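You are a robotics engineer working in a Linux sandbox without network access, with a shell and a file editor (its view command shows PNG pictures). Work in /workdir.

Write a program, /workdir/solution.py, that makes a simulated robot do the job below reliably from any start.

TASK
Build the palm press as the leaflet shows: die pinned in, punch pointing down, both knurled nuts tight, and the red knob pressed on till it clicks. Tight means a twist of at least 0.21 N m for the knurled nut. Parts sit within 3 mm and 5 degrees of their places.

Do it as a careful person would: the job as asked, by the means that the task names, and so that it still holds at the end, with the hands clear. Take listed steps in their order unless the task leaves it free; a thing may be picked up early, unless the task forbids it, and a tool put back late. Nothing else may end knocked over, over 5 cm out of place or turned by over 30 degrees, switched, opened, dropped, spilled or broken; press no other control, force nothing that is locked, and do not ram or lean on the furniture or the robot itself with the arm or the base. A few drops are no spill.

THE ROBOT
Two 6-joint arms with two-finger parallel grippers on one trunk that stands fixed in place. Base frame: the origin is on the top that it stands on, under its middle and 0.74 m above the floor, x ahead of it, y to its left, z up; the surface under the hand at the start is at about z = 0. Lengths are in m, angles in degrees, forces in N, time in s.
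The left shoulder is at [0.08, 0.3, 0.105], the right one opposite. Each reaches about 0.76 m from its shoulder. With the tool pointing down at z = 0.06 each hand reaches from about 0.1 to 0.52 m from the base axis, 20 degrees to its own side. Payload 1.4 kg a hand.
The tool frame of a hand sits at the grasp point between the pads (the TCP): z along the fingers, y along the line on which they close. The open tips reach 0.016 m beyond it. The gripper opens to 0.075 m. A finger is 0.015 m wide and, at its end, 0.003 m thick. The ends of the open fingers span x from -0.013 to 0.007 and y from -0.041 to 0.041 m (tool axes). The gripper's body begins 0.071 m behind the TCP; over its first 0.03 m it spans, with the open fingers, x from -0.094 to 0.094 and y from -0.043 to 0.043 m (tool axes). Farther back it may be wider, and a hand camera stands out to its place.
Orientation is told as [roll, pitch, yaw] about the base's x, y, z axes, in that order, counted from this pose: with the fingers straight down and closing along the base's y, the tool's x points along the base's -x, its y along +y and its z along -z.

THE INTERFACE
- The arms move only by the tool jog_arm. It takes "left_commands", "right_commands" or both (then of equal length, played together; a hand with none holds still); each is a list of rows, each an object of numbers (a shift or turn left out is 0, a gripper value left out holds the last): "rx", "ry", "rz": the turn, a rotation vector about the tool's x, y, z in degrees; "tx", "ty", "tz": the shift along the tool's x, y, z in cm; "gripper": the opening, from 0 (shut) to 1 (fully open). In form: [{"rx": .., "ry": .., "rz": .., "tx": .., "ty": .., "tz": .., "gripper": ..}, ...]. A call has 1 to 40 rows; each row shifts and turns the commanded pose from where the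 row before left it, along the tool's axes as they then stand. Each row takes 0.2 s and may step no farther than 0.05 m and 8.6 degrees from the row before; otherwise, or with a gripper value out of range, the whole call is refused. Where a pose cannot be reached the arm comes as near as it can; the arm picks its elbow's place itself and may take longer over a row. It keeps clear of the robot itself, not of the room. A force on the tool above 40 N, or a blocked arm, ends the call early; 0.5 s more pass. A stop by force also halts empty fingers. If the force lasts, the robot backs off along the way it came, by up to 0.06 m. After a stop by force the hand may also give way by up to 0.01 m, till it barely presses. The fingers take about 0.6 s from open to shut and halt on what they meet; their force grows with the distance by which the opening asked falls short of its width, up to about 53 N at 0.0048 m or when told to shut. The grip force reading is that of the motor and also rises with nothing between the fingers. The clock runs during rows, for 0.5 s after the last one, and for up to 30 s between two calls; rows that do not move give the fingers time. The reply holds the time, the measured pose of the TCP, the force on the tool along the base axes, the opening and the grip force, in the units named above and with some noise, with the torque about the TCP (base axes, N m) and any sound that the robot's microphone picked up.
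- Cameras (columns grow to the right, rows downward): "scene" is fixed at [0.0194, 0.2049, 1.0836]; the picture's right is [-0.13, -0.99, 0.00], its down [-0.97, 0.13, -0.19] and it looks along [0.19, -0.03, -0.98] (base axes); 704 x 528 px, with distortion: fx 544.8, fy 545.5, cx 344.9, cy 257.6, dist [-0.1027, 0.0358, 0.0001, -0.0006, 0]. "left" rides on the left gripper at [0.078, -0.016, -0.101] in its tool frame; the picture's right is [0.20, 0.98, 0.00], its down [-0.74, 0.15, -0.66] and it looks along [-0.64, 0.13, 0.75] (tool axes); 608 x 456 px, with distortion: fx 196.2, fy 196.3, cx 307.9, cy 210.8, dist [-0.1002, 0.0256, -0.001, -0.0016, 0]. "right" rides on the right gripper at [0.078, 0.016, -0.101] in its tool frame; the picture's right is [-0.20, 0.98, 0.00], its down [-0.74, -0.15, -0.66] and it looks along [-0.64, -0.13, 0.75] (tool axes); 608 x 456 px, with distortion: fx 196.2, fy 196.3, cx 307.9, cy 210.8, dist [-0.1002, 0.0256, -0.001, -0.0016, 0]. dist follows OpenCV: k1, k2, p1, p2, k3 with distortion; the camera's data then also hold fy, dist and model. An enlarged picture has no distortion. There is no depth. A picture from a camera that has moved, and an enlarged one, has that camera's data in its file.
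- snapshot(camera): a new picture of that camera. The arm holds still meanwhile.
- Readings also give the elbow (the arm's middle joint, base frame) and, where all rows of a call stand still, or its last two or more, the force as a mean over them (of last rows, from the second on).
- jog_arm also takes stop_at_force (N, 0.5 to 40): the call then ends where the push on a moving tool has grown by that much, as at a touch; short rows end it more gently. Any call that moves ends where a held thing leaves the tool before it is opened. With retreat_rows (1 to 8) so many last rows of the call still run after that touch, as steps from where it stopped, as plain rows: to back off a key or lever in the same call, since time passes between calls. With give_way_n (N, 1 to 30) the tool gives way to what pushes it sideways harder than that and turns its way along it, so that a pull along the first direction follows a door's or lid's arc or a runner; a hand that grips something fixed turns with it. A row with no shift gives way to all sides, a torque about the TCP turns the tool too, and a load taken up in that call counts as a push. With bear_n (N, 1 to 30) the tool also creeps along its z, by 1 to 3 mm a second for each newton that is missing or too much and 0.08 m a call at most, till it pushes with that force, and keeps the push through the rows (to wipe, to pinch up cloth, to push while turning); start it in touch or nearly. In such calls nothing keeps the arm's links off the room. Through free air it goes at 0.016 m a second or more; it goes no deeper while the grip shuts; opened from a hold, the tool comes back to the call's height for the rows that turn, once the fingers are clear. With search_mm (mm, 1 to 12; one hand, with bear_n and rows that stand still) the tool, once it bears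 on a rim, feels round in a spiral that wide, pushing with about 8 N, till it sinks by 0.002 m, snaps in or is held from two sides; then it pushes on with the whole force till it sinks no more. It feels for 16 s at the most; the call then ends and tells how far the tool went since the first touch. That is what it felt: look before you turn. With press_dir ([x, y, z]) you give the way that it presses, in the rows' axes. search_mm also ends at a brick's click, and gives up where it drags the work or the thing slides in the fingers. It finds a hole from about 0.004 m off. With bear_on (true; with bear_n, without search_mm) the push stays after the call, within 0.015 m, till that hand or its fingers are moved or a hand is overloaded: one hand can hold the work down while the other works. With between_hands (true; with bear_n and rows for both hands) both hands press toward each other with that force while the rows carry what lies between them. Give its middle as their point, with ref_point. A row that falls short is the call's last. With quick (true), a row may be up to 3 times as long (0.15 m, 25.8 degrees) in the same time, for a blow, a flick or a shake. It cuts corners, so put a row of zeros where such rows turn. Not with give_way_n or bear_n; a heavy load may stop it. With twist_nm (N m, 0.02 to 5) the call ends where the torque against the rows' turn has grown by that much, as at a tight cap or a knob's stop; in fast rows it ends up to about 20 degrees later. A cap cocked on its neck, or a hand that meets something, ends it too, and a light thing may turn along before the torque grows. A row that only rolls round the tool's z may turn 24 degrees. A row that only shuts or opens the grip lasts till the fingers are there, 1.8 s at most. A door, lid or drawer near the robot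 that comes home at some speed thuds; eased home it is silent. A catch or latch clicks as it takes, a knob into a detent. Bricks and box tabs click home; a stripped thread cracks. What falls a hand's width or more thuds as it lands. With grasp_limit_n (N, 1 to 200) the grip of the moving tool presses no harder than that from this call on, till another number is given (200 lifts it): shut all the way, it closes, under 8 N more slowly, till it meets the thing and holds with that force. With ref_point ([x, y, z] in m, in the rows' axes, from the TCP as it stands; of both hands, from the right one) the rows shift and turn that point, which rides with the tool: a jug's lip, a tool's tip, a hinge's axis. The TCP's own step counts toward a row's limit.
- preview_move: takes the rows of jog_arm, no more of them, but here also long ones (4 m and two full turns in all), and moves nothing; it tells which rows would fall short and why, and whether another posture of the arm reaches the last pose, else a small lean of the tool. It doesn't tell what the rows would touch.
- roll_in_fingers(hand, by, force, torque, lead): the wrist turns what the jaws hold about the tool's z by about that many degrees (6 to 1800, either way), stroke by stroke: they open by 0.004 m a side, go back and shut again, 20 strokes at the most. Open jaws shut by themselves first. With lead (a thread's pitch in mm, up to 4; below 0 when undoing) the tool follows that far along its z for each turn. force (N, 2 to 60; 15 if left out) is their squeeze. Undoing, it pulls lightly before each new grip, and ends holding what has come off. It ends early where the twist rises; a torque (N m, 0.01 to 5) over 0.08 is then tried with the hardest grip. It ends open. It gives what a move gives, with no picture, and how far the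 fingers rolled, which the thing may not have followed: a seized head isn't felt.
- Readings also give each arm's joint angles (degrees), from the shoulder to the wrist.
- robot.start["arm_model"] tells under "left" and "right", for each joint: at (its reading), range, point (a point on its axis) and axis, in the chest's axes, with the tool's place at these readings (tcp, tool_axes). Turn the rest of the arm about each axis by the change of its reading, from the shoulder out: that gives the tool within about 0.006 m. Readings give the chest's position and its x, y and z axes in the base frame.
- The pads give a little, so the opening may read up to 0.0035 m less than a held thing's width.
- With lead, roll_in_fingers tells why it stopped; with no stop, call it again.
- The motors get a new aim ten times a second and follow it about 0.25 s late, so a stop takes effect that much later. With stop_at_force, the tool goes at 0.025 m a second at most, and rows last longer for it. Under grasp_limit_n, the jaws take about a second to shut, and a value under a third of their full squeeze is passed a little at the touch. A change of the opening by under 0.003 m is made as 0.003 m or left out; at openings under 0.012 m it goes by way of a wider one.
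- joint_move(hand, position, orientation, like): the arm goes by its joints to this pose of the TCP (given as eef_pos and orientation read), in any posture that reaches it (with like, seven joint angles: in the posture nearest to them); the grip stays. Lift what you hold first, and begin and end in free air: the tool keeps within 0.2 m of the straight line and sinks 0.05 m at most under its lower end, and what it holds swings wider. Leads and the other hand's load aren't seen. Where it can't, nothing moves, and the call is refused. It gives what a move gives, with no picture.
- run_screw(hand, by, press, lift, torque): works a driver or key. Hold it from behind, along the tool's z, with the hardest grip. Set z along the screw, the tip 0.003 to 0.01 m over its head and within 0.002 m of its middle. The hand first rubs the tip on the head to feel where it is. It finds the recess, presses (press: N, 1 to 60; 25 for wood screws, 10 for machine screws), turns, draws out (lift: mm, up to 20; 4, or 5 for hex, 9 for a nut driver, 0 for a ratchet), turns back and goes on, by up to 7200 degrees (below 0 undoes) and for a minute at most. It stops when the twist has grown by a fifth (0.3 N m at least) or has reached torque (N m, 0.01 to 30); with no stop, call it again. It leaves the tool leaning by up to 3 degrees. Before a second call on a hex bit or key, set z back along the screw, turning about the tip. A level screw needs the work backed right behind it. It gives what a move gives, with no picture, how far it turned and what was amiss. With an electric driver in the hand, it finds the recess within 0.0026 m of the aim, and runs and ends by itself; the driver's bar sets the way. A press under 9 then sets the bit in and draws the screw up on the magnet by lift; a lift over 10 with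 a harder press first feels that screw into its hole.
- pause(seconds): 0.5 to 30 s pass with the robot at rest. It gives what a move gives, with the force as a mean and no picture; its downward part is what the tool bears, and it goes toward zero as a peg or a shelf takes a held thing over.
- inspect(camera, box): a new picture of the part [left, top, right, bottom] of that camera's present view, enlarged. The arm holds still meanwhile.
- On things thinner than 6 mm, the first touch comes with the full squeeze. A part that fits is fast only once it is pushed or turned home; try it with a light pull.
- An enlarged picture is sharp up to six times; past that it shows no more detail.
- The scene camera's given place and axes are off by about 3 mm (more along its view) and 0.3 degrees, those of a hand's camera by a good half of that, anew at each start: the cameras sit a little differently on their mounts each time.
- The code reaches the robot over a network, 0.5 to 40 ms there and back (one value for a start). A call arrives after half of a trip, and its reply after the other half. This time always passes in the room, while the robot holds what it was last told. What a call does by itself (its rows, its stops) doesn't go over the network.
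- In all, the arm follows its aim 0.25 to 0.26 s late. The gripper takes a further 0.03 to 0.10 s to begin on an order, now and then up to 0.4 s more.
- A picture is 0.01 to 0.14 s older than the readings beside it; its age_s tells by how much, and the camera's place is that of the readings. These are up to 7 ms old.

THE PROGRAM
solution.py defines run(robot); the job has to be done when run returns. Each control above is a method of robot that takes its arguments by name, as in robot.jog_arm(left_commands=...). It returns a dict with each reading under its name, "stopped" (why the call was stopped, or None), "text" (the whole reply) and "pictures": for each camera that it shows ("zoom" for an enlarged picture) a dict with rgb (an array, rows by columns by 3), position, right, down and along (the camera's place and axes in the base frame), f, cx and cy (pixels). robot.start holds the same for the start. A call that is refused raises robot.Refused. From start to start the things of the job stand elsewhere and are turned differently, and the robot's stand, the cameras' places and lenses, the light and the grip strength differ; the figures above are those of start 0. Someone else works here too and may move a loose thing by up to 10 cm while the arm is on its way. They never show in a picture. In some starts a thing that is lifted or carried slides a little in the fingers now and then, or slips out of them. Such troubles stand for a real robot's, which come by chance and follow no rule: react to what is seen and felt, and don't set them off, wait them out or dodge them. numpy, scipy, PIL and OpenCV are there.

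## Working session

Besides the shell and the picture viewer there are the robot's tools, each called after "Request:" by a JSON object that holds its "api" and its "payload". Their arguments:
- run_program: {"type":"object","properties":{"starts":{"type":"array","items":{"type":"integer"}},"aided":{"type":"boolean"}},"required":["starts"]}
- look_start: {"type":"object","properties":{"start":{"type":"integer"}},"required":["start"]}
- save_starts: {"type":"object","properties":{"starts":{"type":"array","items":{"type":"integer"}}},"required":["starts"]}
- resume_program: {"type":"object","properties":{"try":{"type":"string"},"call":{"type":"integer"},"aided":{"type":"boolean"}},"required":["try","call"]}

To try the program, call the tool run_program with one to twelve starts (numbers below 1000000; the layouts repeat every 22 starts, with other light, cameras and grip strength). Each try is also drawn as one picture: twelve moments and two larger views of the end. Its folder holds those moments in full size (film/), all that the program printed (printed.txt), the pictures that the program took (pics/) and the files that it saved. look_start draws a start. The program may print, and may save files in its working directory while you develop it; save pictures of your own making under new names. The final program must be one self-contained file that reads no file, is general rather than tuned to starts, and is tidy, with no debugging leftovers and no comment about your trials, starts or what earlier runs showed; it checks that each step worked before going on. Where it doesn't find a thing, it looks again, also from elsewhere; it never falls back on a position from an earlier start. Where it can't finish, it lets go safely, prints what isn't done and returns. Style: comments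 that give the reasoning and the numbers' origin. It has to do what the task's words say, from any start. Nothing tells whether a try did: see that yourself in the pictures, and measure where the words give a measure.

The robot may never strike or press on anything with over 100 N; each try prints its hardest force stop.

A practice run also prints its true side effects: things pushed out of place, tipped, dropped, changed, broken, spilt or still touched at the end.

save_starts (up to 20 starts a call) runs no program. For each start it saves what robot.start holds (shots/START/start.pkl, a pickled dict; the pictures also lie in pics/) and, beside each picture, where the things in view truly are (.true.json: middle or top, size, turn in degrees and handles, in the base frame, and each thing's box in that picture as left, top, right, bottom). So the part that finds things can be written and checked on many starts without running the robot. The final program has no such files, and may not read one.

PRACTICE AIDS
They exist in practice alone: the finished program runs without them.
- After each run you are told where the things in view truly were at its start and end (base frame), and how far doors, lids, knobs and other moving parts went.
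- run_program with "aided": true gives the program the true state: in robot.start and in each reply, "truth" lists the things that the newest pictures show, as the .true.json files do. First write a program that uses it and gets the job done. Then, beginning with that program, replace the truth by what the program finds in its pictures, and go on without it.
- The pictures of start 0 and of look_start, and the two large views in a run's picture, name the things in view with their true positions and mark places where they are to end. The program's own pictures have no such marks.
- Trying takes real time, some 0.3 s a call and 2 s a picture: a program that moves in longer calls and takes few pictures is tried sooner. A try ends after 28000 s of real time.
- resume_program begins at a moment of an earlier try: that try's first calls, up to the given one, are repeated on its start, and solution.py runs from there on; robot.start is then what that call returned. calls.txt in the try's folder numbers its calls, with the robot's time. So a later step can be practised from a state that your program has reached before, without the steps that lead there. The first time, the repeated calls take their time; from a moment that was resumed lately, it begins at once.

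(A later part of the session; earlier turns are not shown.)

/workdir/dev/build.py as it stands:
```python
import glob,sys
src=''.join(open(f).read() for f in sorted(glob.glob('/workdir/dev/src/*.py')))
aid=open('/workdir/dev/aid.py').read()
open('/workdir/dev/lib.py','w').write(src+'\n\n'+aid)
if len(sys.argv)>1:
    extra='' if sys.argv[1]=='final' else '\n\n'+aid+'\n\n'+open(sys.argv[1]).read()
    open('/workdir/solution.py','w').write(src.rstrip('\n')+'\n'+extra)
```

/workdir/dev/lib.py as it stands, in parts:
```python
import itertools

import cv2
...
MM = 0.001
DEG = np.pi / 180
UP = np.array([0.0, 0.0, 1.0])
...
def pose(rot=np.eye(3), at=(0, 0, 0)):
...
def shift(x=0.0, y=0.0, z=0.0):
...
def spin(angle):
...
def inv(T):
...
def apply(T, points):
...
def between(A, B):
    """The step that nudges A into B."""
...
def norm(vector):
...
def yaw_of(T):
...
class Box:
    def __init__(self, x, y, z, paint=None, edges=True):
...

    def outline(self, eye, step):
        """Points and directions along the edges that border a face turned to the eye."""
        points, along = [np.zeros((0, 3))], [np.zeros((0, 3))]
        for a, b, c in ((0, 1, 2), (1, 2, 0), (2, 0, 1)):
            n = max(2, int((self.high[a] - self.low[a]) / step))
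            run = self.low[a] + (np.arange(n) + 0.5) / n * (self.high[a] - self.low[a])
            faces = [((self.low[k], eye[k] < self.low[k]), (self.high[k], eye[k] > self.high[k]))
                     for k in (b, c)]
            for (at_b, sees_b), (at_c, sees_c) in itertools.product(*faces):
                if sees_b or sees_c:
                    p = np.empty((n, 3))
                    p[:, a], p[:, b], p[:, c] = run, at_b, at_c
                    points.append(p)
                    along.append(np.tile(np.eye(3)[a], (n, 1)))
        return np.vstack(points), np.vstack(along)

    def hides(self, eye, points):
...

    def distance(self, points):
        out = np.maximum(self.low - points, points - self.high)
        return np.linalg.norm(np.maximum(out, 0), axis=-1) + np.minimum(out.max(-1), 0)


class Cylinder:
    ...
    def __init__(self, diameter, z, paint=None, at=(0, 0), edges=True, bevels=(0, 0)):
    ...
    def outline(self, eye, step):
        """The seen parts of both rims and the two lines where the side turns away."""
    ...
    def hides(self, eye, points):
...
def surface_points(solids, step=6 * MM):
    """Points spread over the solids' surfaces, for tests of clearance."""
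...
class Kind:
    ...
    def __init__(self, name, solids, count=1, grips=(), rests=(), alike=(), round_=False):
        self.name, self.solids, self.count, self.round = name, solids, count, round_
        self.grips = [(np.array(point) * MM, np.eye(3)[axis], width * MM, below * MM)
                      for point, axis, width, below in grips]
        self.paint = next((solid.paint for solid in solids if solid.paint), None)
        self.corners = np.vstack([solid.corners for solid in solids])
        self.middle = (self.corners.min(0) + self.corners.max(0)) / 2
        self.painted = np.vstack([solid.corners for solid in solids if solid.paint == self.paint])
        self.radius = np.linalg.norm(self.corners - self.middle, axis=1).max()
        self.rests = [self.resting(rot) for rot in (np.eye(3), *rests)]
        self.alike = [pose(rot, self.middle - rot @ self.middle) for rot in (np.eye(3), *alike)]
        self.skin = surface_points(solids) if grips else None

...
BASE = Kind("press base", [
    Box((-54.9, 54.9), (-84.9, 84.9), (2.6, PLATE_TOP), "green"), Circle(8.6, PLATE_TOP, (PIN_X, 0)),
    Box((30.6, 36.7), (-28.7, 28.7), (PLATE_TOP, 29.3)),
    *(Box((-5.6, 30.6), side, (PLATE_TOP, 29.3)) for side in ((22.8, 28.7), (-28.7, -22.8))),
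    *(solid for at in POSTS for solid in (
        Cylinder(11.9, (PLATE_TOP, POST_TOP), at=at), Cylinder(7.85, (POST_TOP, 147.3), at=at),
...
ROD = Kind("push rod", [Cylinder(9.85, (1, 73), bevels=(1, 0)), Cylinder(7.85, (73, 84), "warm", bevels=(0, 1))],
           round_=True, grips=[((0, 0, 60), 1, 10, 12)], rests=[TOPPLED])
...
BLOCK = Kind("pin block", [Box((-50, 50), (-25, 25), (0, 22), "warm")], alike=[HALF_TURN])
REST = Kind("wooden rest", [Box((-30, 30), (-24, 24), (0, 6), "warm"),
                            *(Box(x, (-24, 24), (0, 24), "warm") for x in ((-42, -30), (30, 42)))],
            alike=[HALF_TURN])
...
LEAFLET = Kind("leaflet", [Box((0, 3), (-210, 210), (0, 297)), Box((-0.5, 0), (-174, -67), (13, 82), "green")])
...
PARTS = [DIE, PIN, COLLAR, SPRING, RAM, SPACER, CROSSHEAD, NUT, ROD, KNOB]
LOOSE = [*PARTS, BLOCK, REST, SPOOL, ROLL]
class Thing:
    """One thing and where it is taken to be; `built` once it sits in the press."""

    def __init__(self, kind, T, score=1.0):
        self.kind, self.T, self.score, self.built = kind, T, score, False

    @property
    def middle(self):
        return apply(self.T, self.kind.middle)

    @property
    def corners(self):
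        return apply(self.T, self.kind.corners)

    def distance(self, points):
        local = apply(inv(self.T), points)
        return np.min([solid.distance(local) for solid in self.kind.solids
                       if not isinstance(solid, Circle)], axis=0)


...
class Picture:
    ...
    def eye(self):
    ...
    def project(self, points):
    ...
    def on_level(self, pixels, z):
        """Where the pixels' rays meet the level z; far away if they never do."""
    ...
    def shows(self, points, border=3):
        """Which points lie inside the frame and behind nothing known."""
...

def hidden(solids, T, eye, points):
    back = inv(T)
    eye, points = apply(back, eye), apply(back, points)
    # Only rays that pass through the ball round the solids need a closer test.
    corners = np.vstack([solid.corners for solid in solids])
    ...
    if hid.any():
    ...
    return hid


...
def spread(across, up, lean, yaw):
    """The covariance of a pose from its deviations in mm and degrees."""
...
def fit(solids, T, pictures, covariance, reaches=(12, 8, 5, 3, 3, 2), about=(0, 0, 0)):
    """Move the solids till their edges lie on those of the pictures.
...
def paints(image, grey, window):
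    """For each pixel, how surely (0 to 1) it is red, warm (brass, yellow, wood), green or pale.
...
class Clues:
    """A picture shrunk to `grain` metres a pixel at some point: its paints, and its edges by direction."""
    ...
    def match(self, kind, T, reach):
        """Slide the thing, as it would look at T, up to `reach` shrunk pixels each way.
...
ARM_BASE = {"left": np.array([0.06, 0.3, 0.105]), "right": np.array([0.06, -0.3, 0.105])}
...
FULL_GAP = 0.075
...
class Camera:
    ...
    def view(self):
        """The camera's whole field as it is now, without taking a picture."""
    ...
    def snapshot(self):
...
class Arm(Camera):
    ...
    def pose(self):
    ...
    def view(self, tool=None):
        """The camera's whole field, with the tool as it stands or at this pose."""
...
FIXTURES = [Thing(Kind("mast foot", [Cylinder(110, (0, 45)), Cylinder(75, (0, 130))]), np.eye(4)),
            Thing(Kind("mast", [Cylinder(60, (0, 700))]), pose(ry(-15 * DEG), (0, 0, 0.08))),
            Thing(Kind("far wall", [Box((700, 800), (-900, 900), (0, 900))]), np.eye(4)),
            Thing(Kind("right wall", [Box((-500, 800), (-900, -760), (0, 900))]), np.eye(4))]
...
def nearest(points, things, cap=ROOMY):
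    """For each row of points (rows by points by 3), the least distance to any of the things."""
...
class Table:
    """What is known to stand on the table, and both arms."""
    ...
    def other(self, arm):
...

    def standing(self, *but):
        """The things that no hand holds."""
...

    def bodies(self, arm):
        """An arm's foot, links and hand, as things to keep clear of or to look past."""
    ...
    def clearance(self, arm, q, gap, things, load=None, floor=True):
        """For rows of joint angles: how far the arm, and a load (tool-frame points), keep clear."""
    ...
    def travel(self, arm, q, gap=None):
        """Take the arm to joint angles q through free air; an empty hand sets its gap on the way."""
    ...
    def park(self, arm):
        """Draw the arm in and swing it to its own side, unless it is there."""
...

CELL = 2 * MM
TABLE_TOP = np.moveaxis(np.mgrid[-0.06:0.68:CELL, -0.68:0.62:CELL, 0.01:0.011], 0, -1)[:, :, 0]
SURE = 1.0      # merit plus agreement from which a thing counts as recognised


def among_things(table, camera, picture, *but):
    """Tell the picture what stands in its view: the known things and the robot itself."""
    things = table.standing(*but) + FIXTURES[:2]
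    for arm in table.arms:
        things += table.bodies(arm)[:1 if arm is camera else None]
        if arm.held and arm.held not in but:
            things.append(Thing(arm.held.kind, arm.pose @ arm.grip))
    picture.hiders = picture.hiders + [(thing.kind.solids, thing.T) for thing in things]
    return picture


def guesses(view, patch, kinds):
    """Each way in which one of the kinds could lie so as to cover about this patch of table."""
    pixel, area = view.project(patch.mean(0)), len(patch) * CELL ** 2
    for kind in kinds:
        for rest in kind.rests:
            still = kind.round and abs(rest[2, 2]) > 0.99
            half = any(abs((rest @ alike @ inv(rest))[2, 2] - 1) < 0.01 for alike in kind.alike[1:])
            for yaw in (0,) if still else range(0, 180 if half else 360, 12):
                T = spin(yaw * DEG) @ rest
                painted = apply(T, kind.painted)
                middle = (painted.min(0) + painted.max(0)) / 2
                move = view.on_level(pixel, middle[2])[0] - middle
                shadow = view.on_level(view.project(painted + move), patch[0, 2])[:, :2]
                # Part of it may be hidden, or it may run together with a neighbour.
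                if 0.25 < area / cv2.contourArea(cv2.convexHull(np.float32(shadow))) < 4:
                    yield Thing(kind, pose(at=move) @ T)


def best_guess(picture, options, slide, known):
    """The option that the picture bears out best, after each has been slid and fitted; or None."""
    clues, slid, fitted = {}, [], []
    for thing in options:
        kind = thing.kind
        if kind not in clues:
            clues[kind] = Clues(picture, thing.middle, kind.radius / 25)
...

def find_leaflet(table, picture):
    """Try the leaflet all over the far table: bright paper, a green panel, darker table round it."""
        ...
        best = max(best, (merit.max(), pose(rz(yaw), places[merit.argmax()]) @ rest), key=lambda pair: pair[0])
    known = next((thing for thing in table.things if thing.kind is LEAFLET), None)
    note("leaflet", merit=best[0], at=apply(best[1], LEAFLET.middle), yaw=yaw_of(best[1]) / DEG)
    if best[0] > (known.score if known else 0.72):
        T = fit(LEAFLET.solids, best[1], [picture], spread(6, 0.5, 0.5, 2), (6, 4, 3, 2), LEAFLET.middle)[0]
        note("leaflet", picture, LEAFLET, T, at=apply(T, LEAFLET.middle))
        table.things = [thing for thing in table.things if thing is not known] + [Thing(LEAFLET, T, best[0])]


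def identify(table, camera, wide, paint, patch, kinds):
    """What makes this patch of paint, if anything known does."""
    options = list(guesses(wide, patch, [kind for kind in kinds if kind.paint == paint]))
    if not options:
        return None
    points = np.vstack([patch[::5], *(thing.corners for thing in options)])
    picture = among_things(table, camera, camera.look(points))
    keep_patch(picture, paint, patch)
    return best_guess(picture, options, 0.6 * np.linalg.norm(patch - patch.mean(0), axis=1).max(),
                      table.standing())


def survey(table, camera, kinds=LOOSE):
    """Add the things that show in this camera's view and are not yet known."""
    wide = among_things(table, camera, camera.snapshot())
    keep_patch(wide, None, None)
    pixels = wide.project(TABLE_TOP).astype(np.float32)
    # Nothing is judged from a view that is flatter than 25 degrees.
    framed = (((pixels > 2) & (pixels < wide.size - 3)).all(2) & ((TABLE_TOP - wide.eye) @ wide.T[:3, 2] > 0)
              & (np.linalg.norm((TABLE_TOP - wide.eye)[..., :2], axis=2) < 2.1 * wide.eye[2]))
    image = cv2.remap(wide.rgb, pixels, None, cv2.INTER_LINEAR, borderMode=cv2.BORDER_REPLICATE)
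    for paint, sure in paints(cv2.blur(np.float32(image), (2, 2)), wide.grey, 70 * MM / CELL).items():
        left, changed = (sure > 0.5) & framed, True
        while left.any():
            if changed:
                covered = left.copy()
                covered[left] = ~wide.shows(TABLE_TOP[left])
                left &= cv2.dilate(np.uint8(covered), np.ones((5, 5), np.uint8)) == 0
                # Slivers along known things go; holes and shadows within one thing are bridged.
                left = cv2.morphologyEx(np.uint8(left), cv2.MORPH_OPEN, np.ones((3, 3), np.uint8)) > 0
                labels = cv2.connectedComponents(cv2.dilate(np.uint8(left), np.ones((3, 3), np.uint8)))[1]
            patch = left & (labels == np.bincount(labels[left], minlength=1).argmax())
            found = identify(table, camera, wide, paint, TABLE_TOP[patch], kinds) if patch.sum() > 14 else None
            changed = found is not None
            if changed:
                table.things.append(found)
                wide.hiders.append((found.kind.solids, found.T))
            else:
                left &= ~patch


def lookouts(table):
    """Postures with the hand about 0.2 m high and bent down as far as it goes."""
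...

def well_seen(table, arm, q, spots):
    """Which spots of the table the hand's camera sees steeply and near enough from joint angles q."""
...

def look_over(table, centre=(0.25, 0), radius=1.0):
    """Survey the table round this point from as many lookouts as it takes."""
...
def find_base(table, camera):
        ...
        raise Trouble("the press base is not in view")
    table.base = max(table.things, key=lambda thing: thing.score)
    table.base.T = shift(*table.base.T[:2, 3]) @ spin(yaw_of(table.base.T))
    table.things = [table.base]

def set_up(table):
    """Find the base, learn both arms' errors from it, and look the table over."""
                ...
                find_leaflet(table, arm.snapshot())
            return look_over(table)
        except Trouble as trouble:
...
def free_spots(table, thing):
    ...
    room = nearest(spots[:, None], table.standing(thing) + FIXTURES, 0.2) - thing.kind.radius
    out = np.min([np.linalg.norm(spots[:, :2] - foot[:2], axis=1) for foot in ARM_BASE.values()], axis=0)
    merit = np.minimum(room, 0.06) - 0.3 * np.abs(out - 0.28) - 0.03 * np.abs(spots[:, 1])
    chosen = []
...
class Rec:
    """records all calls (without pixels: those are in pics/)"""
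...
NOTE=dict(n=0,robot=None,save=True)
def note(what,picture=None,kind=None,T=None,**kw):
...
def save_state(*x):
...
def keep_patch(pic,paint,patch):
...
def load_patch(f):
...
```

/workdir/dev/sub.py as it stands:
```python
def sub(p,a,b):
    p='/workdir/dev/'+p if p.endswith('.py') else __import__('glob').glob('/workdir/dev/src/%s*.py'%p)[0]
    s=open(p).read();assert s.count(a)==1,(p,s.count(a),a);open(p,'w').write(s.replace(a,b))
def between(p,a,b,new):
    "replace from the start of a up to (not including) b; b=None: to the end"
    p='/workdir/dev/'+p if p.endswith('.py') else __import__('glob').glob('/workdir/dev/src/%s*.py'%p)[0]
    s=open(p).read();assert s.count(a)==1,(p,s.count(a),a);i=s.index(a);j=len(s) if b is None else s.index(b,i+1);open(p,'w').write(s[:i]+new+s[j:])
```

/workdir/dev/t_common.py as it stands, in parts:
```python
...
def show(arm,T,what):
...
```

View /workdir/view/a.png

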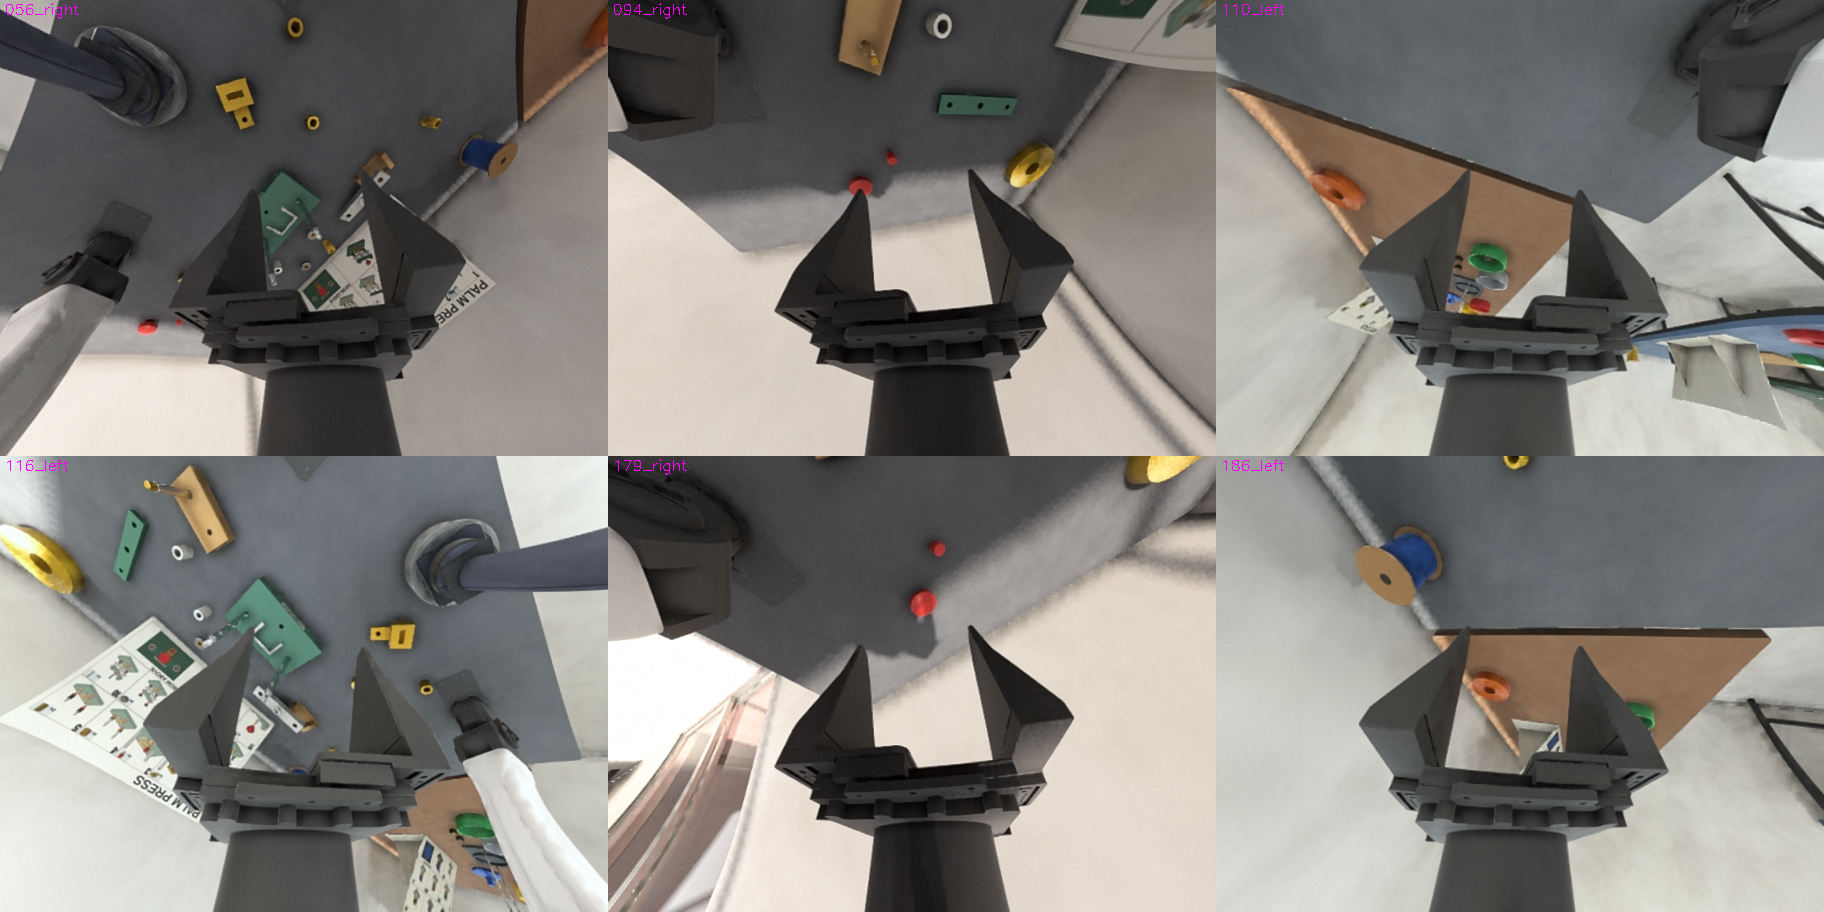

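View /workdir/view/b.png

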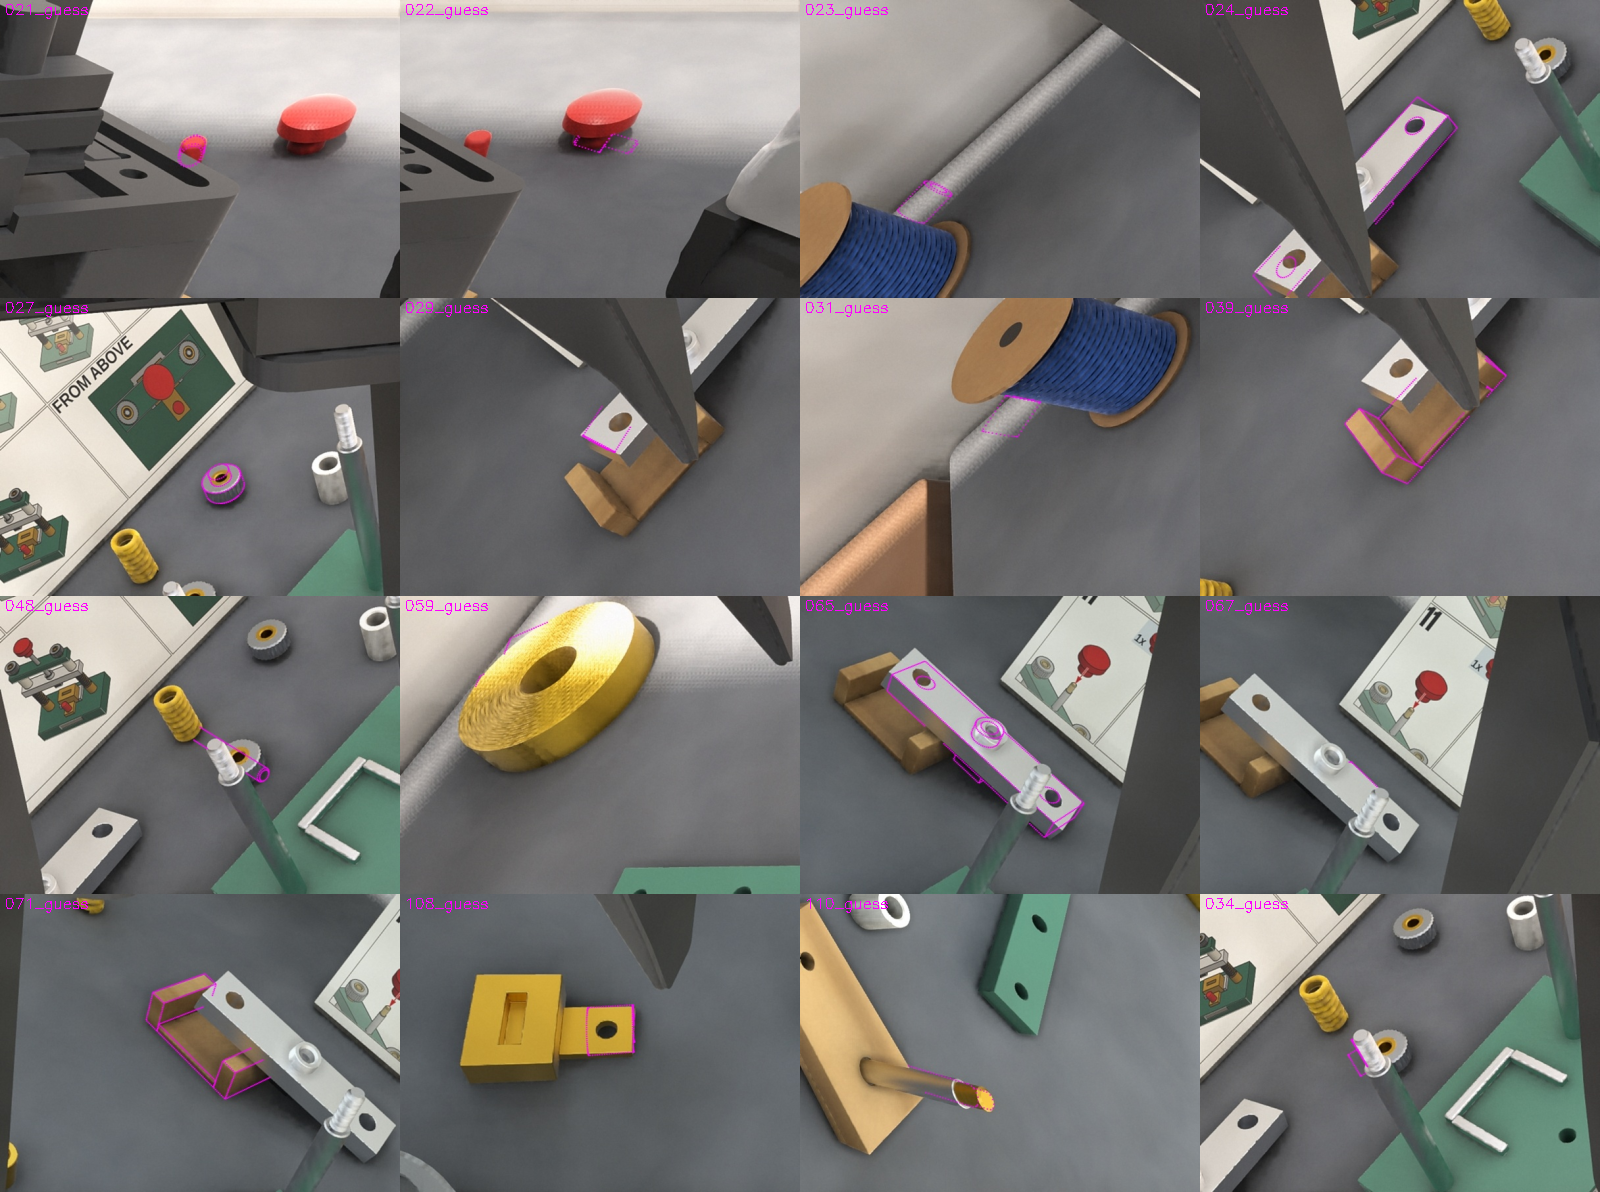

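```bash
cd /workdir/dev; python3 - <<'E'
from sub import *
sub('25','self.skin = surface_points(solids) if grips else None','self.skin = surface_points(solids, 6 * MM if grips else self.radius / 4)')
sub('25','''    def __init__(self, kind, T, score=1.0):''','''    def __init__(self, kind, T, score=2.0):''')
sub('25','''    def distance(self, points):
        local''','''    @property
    def skin(self):
        return apply(self.T, self.kind.skin)

    def overlaps(self, other):
        """Whether they take the same room; the rod has a fifth of its length in its block."""
        return (norm(self.middle - other.middle) < self.kind.radius + other.kind.radius
                and max(np.mean(a.distance(b.skin) < 2 * MM) for a, b in ((self, other), (other, self))) > 0.3)

    def distance(self, points):
        local''')
between('55','CELL = 2 * MM','def find_leaflet(','''CELL = 2 * MM
TABLE_TOP = np.moveaxis(np.mgrid[-0.06:0.68:CELL, -0.68:0.62:CELL, 0.01:0.011], 0, -1)[:, :, 0]
# A thing's score is the sum of two shares: of its paint and edges, and of the edges that fit within
# a pixel. From LIKELY on it is kept, and from SURE on it needs no second look.
LIKELY, SURE = 1.0, 1.35


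def among_things(table, camera, picture, *but):
    """Tell the picture what stands in its view: the things known for sure and the robot itself."""
    things = [thing for thing in table.standing(*but) if thing.score > SURE] + FIXTURES[:2]
    for arm in table.arms:
        things += table.bodies(arm)[:1 if arm is camera else None]
        if arm.held and arm.held not in but:
            things.append(Thing(arm.held.kind, arm.pose @ arm.grip))
    picture.hiders = picture.hiders + [(thing.kind.solids, thing.T) for thing in things]
    return picture


def from_arms(points):
    """How far points of the table lie from the nearer arm's foot."""
    return np.min([np.linalg.norm(points[..., :2] - foot[:2], axis=-1) for foot in ARM_BASE.values()], axis=0)


def guesses(view, patch, kinds):
    """Each way in which one of the kinds could lie so as to cover about this patch of table."""
    pixel, area = view.project(patch.mean(0)), len(patch) * CELL ** 2
    for kind in kinds:
        for number, rest in enumerate(kind.rests):
            still = kind.round and abs(rest[2, 2]) > 0.99
            half = any(abs((rest @ alike @ inv(rest))[2, 2] - 1) < 0.01 for alike in kind.alike[1:])
            for yaw in (0,) if still else range(0, 180 if half else 360, 12):
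                T = spin(yaw * DEG) @ rest
                painted = apply(T, kind.painted)
                middle = (painted.min(0) + painted.max(0)) / 2
                move = view.on_level(pixel, middle[2])[0] - middle
                shadow = view.on_level(view.project(painted + move), patch[0, 2])[:, :2]
                # Part of it may be hidden, or it may run together with a neighbour.
                if (0.3 < area / cv2.contourArea(cv2.convexHull(np.float32(shadow))) < 3
                        and (kind not in PARTS or from_arms(move) < 0.6)):
                    yield number > 0, Thing(kind, pose(at=move) @ T)


def doubt_of(T, across, yaw):
    """The covariance of a lying thing's pose; height and lean are open where it is propped up."""
    propped = np.abs(T[2, :3]).max() < np.cos(3 * DEG)
    return spread(across, 4, 5, yaw) if propped else spread(across, 1, 0.5, yaw)


def in_view(picture, kind, T):
    """1 if three quarters of the thing show. A few edges of a hidden thing may fit by chance."""
    return min(picture.shows(apply(T, kind.skin)).mean() / 0.75, 1)


def best_guess(picture, options, slide):
    """The option that the picture bears out best, after each has been slid and fitted; or None."""
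    clues, slid, fitted = {}, [], []
    for thing in options:
        kind = thing.kind
        if kind not in clues:
            clues[kind] = Clues(picture, thing.middle, kind.radius / 25)
        slid.append((*clues[kind].slide(kind, thing.T, slide), kind))
    slid.sort(key=lambda result: -result[0])
    slid = sorted(((merit * in_view(picture, kind, T), T, kind) for merit, T, kind in slid[:20]),
                  key=lambda result: -result[0])
    for kind in clues:
        for merit, T, _ in [result for result in slid if result[2] is kind][:2]:
            if merit > max(0.25, 0.7 * slid[0][0]):
                T = clues[kind].slide(kind, T, 4 * MM)[1]
                reaches = np.array([4, 3, 2, 1.2]) / clues[kind].scale
                T, agreement, _ = fit(kind.solids, T, [picture], doubt_of(T, 6, 6),
                                      [*np.maximum(reaches, 3), 3, 2], kind.middle)
                score = (clues[kind].match(kind, T, 1)[0] + agreement) * in_view(picture, kind, T)
                fitted.append(Thing(kind, T, float(score)))
    if options: note("guess", picture, *((lambda t: (t.kind, t.T))(max(fitted, key=lambda t: t.score)) if fitted else ()), n=len(options), best=sorted([(round(t.score, 2), t.kind.name) for t in fitted])[::-1][:3], at=options[0].middle)
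    return max(fitted, key=lambda thing: thing.score, default=None)


def admit(table, thing):
    """Take a find into the list of things, unless a better one takes the same room."""
    if thing is None or thing.score < LIKELY:
        return False
    rivals = [other for other in table.standing() if other.overlaps(thing)]
    if any(rival.score >= thing.score or rival.built or rival is table.base for rival in rivals):
        return False
    table.things = [other for other in table.things if other not in rivals] + [thing]
    return True


''')
between('55','def identify(','def lookouts(','''def identify(table, camera, wide, paint, patch, kinds):
    """What makes this patch of paint, if anything known does. Upright things are tried first."""
    options = list(guesses(wide, patch, [kind for kind in kinds if kind.paint == paint]))
    if not options:
        return None
    points = np.vstack([patch[::5], *(thing.corners for _, thing in options)])
    picture = among_things(table, camera, camera.look(points))
    keep_patch(picture, paint, patch)
    slide, best = 0.8 * np.linalg.norm(patch - patch.mean(0), axis=1).max() + 4 * MM, None
    for tipped in (False, True):
        found = best_guess(picture, [thing for other, thing in options if other == tipped], slide)
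        if found and (best is None or found.score > best.score + 0.1):
            best = found
        if best and best.score > SURE + 0.1:
            break
    return best


def find_rod(table, camera, block):
    """The rod is hard to see by its paint, so try it in each of the block's two holes."""
    options = [Thing(ROD, block.T @ shift(x * MM, 0, 6 * MM)) for x in (26.5, -26.5)]
    if all(in_view(camera.view(), ROD, rod.T) == 1 for rod in options):
        picture = among_things(table, camera, camera.look(np.vstack([rod.corners for rod in options])), block)
        picture.hiders.append(([Box((-50, 50), (-25, 25), (0, 21))], block.T))
        admit(table, best_guess(picture, options, 3 * MM))


def survey(table, camera, kinds=LOOSE):
    """Add the things that show in this camera's view. Returns the places that were not made out."""
    wide = among_things(table, camera, camera.snapshot())
    keep_patch(wide, None, None)
    pixels = wide.project(TABLE_TOP).astype(np.float32)
    # A hand's camera judges nothing from a view that is flatter than 30 degrees.
    rays = TABLE_TOP - wide.eye
    framed = (((pixels > 2) & (pixels < wide.size - 3)).all(2) & (rays @ wide.T[:3, 2] > 0)
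              & (np.linalg.norm(rays[..., :2], axis=2) < (2.5 if camera is table.scene else 1.75) * wide.eye[2]))
    image = cv2.remap(wide.rgb, pixels, None, cv2.INTER_LINEAR, borderMode=cv2.BORDER_REPLICATE)
    unsure = []
    for paint, sure in paints(cv2.blur(np.float32(image), (2, 2)), wide.grey, 70 * MM / CELL).items():
        left, changed = (sure > 0.5) & framed, True
        for _ in range(12):
            if changed:
                covered = left.copy()
                covered[left] = ~wide.shows(TABLE_TOP[left])
                left &= cv2.dilate(np.uint8(covered), np.ones((5, 5), np.uint8)) == 0
                # Slivers along known things go; holes and shadows within one thing are bridged.
                left = cv2.morphologyEx(np.uint8(left), cv2.MORPH_OPEN, np.ones((3, 3), np.uint8)) > 0
                labels = cv2.connectedComponents(cv2.dilate(np.uint8(left), np.ones((3, 3), np.uint8)))[1]
            patch = left & (labels == np.bincount(labels[left], minlength=1).argmax())
            if patch.sum() < 15:
                break
            found = identify(table, camera, wide, paint, TABLE_TOP[patch], kinds)
            changed = admit(table, found)
            if changed:
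                wide.hiders.append((found.kind.solids, found.T))
            else:
                left &= ~patch
            if found and 0.6 < found.score < SURE:
                unsure.append(found.middle * [1, 1, 0] + 0.01 * UP)
    for block in table.best(BLOCK) if ROD in lacking(table, kinds) else ():
        find_rod(table, camera, block)
    return unsure


def lacking(table, kinds):
    """Those of the kinds of which not every one has been seen for sure."""
    return [kind for kind in kinds if sum(thing.score > SURE for thing in table.best(kind)) < kind.count]


''')
between('55','def look_over(',None,'''def look_over(table, kinds, centre=(0.25, 0), radius=1.0):
    """Survey the table round this point, from lookout after lookout, till these kinds are found."""
    spots = TABLE_TOP[5::20, 5::20].reshape(-1, 3)
    spots = spots[(np.linalg.norm(spots[:, :2] - centre[:2], axis=1) < radius)
                  & (from_arms(spots) < 0.56) & (from_arms(spots) > 0.08)]
    options = [(arm, q + table.random.normal(0, 1.5 * DEG, 6) * [3, 1, 1, 0, 0, 3])
               for arm, q in lookouts(table) if arm.held is None]
    least, doubted = max(len(spots) // 100, 1), []
    for _ in range(12):
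        sure = [thing for thing in table.standing() if thing.score > SURE]
        spots = spots[nearest(spots[:, None], sure + FIXTURES) > 10 * MM]
        if not lacking(table, kinds) or not len(spots):
            break
        seen = [well_seen(table, arm, q, spots).sum() for arm, q in options]
        for k in np.argsort(seen)[::-1]:
            arm, q = options[k]
            table.park(table.other(arm))
            if table.clearance(arm, q, FULL_GAP, table.standing())[0] > 25 * MM:
                break
        if seen[k] < least:
            break
        del options[k]
        table.travel(arm, q, FULL_GAP)
        unsure = survey(table, arm)
        note("lookout", side=arm.side, q=str(np.round(q / DEG)), gain=int(seen[k]), of=len(spots), lack=[k.name for k in lacking(table, kinds)])
        spots = spots[~well_seen(table, arm, q, spots)]
        # What was not made out gets a second look, from elsewhere.
        for place in unsure:
            if sum(norm(place - other) < 30 * MM for other in doubted) < 2:
                doubted.append(place)
                spots = np.vstack([spots, np.tile(place, (8, 1))])
    if not lacking(table, PARTS):
        table.things = [thing for thing in table.things if thing in table.best(thing.kind)]
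''')
sub('55','''    known = next((thing for thing in table.things if thing.kind is LEAFLET), None)
''','''    known = table.best(LEAFLET)
''')
sub('55','if best[0] > (known.score if known else 0.72):','if 2 * best[0] > (known[0].score if known else 1.44):')
sub('55','if thing is not known] + [Thing(LEAFLET, T, best[0])]','if thing not in known] + [Thing(LEAFLET, T, 2 * best[0])]')
sub('50','''    def standing(self, *but):''','''    def best(self, kind):
        """The likeliest things of a kind, as many as the job has of it."""
        return sorted((thing for thing in self.things if thing.kind is kind),
                      key=lambda thing: -thing.score - 2 * thing.built)[:kind.count]

    def standing(self, *but):''')
sub('60','''    table.base = max(table.things, key=lambda thing: thing.score)
    table.base.T = shift(*table.base.T[:2, 3]) @ spin(yaw_of(table.base.T))
''','''    T = table.best(BASE)[0].T
    table.base = Thing(BASE, shift(*T[:2, 3]) @ spin(yaw_of(T)))
''')
sub('60','return look_over(table)','return look_over(table, [*PARTS, BLOCK, REST])')
sub('70','''    out = np.min([np.linalg.norm(spots[:, :2] - foot[:2], axis=1) for foot in ARM_BASE.values()], axis=0)
    merit = np.minimum(room, 0.06) - 0.3 * np.abs(out - 0.28)''','''    merit = np.minimum(room, 0.06) - 0.3 * np.abs(from_arms(spots) - 0.28)''')
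E
cat > t_x.py <<'E'
def run(robot):
    robot=NOTE['robot']=Rec(robot,limit=900,calls=260);NOTE['keep']=True;tb=Table(robot);t0=time.process_time()
    out=sys.stdout;sys.stdout=open('log.txt','w')
    try:
        set_up(tb)
        for a in tb.arms: tb.park(a)
    except (Exception,Watchdog) as e: print('TROUBLE',repr(e),traceback.format_exc()[-400:],file=out)
    save_state(tb);sys.stdout.flush();sys.stdout=out;print('cpu',round(time.process_time()-t0),'real',round(time.time()-robot.t0))
E
python3 build.py t_x.py; cat > o_id.py <<'E'
from lib import *
import glob,cProfile,pstats
class N: n=0
NOTE['robot']=N();NOTE['save']=False
t0=time.time();print('import ok')
def go():
  for f in sorted(glob.glob('/workdir/runs/027_start32/v/*.pkl'))[3:32]:
    p,paint,patch=load_patch(f)
    if paint is None: wide=p;continue
    if p is None or 'wide' not in dir(): continue
    class C:
        def look(s,pts): return p
    class Tb:
        arms=[]
        def standing(s,*a): return []
    identify(Tb(),C(),wide,paint,patch,LOOSE)
cProfile.run('go()','/tmp/prof');pstats.Stats('/tmp/prof').sort_stats('cumtime').print_stats(14)
E
time python3 o_id.py | cut -c1-170 | tail -70
```

```text
import ok
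0 guess knob n=2 best=[(1.81, 'knob')] at=[ 195.59 -500.51   17.5 ]
0 guess die pin n=1 best=[(1.0, 'die pin')] at=[ 254.77 -459.75   17.5 ]
0 guess die pin n=31 best=[(0.99, 'die pin'), (0.75, 'die pin')] at=[ 263.3  -486.67   17.5 ]
0 guess ram plate n=3 best=[(0.6, 'ram plate')] at=[645.02 281.67  19.  ]
0 guess ram plate n=7 best=[(0.86, 'ram plate'), (0.79, 'ram plate')] at=[646.67 282.93  21.56]
0 guess ram plate n=9 best=[(0.42, 'ram plate'), (0.41, 'ram plate'), (0.41, 'knurled nut')] at=[417.62  46.03  19.  ]
0 guess ram plate n=89 best=[(1.2, 'ram plate'), (0.93, 'ram plate'), (0.48, 'spacer')] at=[424.8   43.38  16.  ]
0 guess  n=1 best=[] at=[644.76 271.77  19.  ]
0 guess ram plate n=5 best=[(1.04, 'ram plate'), (0.78, 'ram plate')] at=[646.37 272.77  21.56]
0 guess  n=2 best=[] at=[498.42 -13.23  14.  ]
0 guess spacer n=65 best=[(0.43, 'spacer'), (0.41, 'spacer'), (0.3, 'knurled nut')] at=[494.83 -16.52  16.  ]
0 guess knurled nut n=2 best=[(1.48, 'knurled nut')] at=[ 501.81 -173.44   14.  ]
0 guess knurled nut n=2 best=[(0.99, 'knurled nut')] at=[ 501.81 -173.44   14.  ]
0 guess knurled nut n=61 best=[(0.88, 'knurled nut'), (0.74, 'knurled nut'), (0.63, 'spacer')] at=[ 505.63 -175.74   10.79]
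0 guess spacer n=2 best=[(0.69, 'spacer'), (0.67, 'knurled nut')] at=[427.36 157.18  14.  ]
0 guess spacer n=61 best=[(1.04, 'spacer'), (1.02, 'knurled nut'), (0.99, 'spacer')] at=[430.49 157.91  10.79]
0 guess spacer n=2 best=[(1.55, 'spacer')] at=[ 383.76 -187.98   14.  ]
0 guess  n=1 best=[] at=[ 259.09 -434.15    9.  ]
0 guess spacer n=35 best=[(0.52, 'spacer'), (0.48, 'spacer'), (0.48, 'knurled nut')] at=[ 259.87 -436.41   10.79]
0 guess  n=2 best=[] at=[386.27 -71.18  14.52]
0 guess  n=2 best=[] at=[386.27 -71.18  14.52]
0 guess pin block n=48 best=[(0.83, 'pin block'), (0.82, 'die'), (0.76, 'pin block')] at=[531.81 587.77   9.85]
0 guess die n=84 best=[(0.88, 'die'), (0.79, 'die')] at=[531.81 587.77   9.85]
0 guess die n=60 best=[(1.87, 'die'), (1.86, 'die')] at=[98.09 66.62  9.85]
0 guess wooden rest n=61 best=[(1.06, 'wooden rest'), (1.03, 'wooden rest'), (0.82, 'pin block')] at=[391.8  169.27   9.85]
0 guess spring n=150 best=[(0.98, 'spring'), (0.97, 'spring'), (0.75, 'die')] at=[391.8  169.27   9.85]
0 guess spring n=32 best=[(1.67, 'spring'), (1.53, 'collar')] at=[467.38 -68.88   9.85]
0 guess spring n=32 best=[(1.62, 'spring'), (1.44, 'collar')] at=[425.47 318.7    9.85]
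0 guess spring n=32 best=[(0.41, 'spring'), (0.4, 'die'), (0.29, 'die')] at=[385.55 156.76   9.85]
0 guess die n=180 best=[(0.8, 'die'), (0.69, 'die')] at=[385.55 156.76   9.85]
0 guess spring n=2 best=[(0.62, 'spring')] at=[120.73  52.1   10.  ]
0 guess collar n=150 best=[(0.81, 'collar'), (0.81, 'collar'), (0.62, 'spring')] at=[118.29  53.82  34.  ]
0 guess collar n=2 best=[(1.66, 'collar'), (1.23, 'spring')] at=[212.63 124.67  10.  ]
0 guess collar n=2 best=[(1.69, 'collar'), (1.21, 'spring')] at=[100.07 202.85  10.  ]
0 guess push rod n=1 best=[(0.49, 'push rod')] at=[334.8  -36.18  42.5 ]
0 guess push rod n=30 best=[(0.71, 'push rod'), (0.69, 'push rod')] at=[363.14 -65.65   4.83]
0 guess push rod n=1 best=[(0.74, 'push rod')] at=[339.25 259.12  42.5 ]
0 guess push rod n=30 best=[(0.59, 'push rod'), (0.58, 'push rod')] at=[368.74 306.16   4.83]
Thu Dec 24 22:25:32 2026    /tmp/prof

         7237753 function calls (7237629 primitive calls) in 16.949 seconds

   Ordered by: cumulative time
   List reduced from 350 to 14 due to restriction <14>

   ncalls  tottime  percall  cumtime  percall filename:lineno(function)
        1    0.000    0.000   16.949   16.949 {built-in method builtins.exec}
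        1    0.000    0.000   16.949   16.949 <string>:1(<module>)
        1    0.008    0.008   16.949   16.949 /workdir/dev/o_id.py:6(go)
       28    0.024    0.001   16.817    0.601 /workdir/dev/lib.py:1234(identify)
       40    0.014    0.000   15.700    0.392 /workdir/dev/lib.py:1175(best_guess)
     1456    0.151    0.000    8.383    0.006 /workdir/dev/lib.py:580(match)
     1369    0.035    0.000    8.211    0.006 /workdir/dev/lib.py:610(slide)
     1978    0.118    0.000    7.134    0.004 /workdir/dev/lib.py:444(outline)
     2476    0.186    0.000    5.267    0.002 /workdir/dev/lib.py:421(shows)
    58768    1.214    0.000    5.227    0.000 /workdir/dev/lib.py:431(hidden)
       76    0.462    0.006    3.064    0.040 /workdir/dev/lib.py:551(__init__)
       87    0.103    0.001    2.909    0.033 /workdir/dev/lib.py:481(fit)
   455421    2.613    0.000    2.613    0.000 {method 'reduce' of 'numpy.ufunc' objects}


real	0m17.877s
user	0m17.816s
sys	0m0.280s
```

```bash
cd /workdir/dev; python3 - <<'E'
from sub import *
sub('10','import itertools\n','import functools\nimport itertools\n')
between('30','def hidden(','def outline(','''@functools.cache
def ball_round(*solids):
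    """The middle of a ball that holds the solids, and its radius squared."""
    corners = np.vstack([solid.corners for solid in solids])
    return corners.mean(0), 1.05 * ((corners - corners.mean(0)) ** 2).sum(1).max()


def hidden(solids, T, eye, points):
    # Only rays that pass through the ball round the solids need a closer test.
    middle, square = ball_round(*solids)
    way, rays = apply(T, middle) - eye, points - eye
    hid = (rays @ way) ** 2 > (way @ way - square) * np.einsum("ij,ij->i", rays, rays)
    if hid.any():
        back = inv(T)
        eye, points = apply(back, eye), apply(back, points[hid])
        hid[hid] = np.any([solid.hides(eye, points) for solid in solids], axis=0)
    return hid


''')
E
python3 build.py t_x.py; time python3 o_id.py | grep -A12 "function calls" | cut -c1-150; nproc; echo $OMP_NUM_THREADS
```

```text
         5187515 function calls (5187391 primitive calls) in 12.245 seconds

   Ordered by: cumulative time
   List reduced from 354 to 14 due to restriction <14>

   ncalls  tottime  percall  cumtime  percall filename:lineno(function)
        1    0.000    0.000   12.245   12.245 {built-in method builtins.exec}
        1    0.000    0.000   12.245   12.245 <string>:1(<module>)
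        1    0.005    0.005   12.245   12.245 /workdir/dev/o_id.py:6(go)
       28    0.014    0.000   12.129    0.433 /workdir/dev/lib.py:1241(identify)
       40    0.012    0.000   11.127    0.278 /workdir/dev/lib.py:1182(best_guess)
     1456    0.117    0.000    5.826    0.004 /workdir/dev/lib.py:587(match)
     1369    0.028    0.000    5.734    0.004 /workdir/dev/lib.py:617(slide)
2

real	0m12.942s
user	0m12.895s
sys	0m0.257s
```

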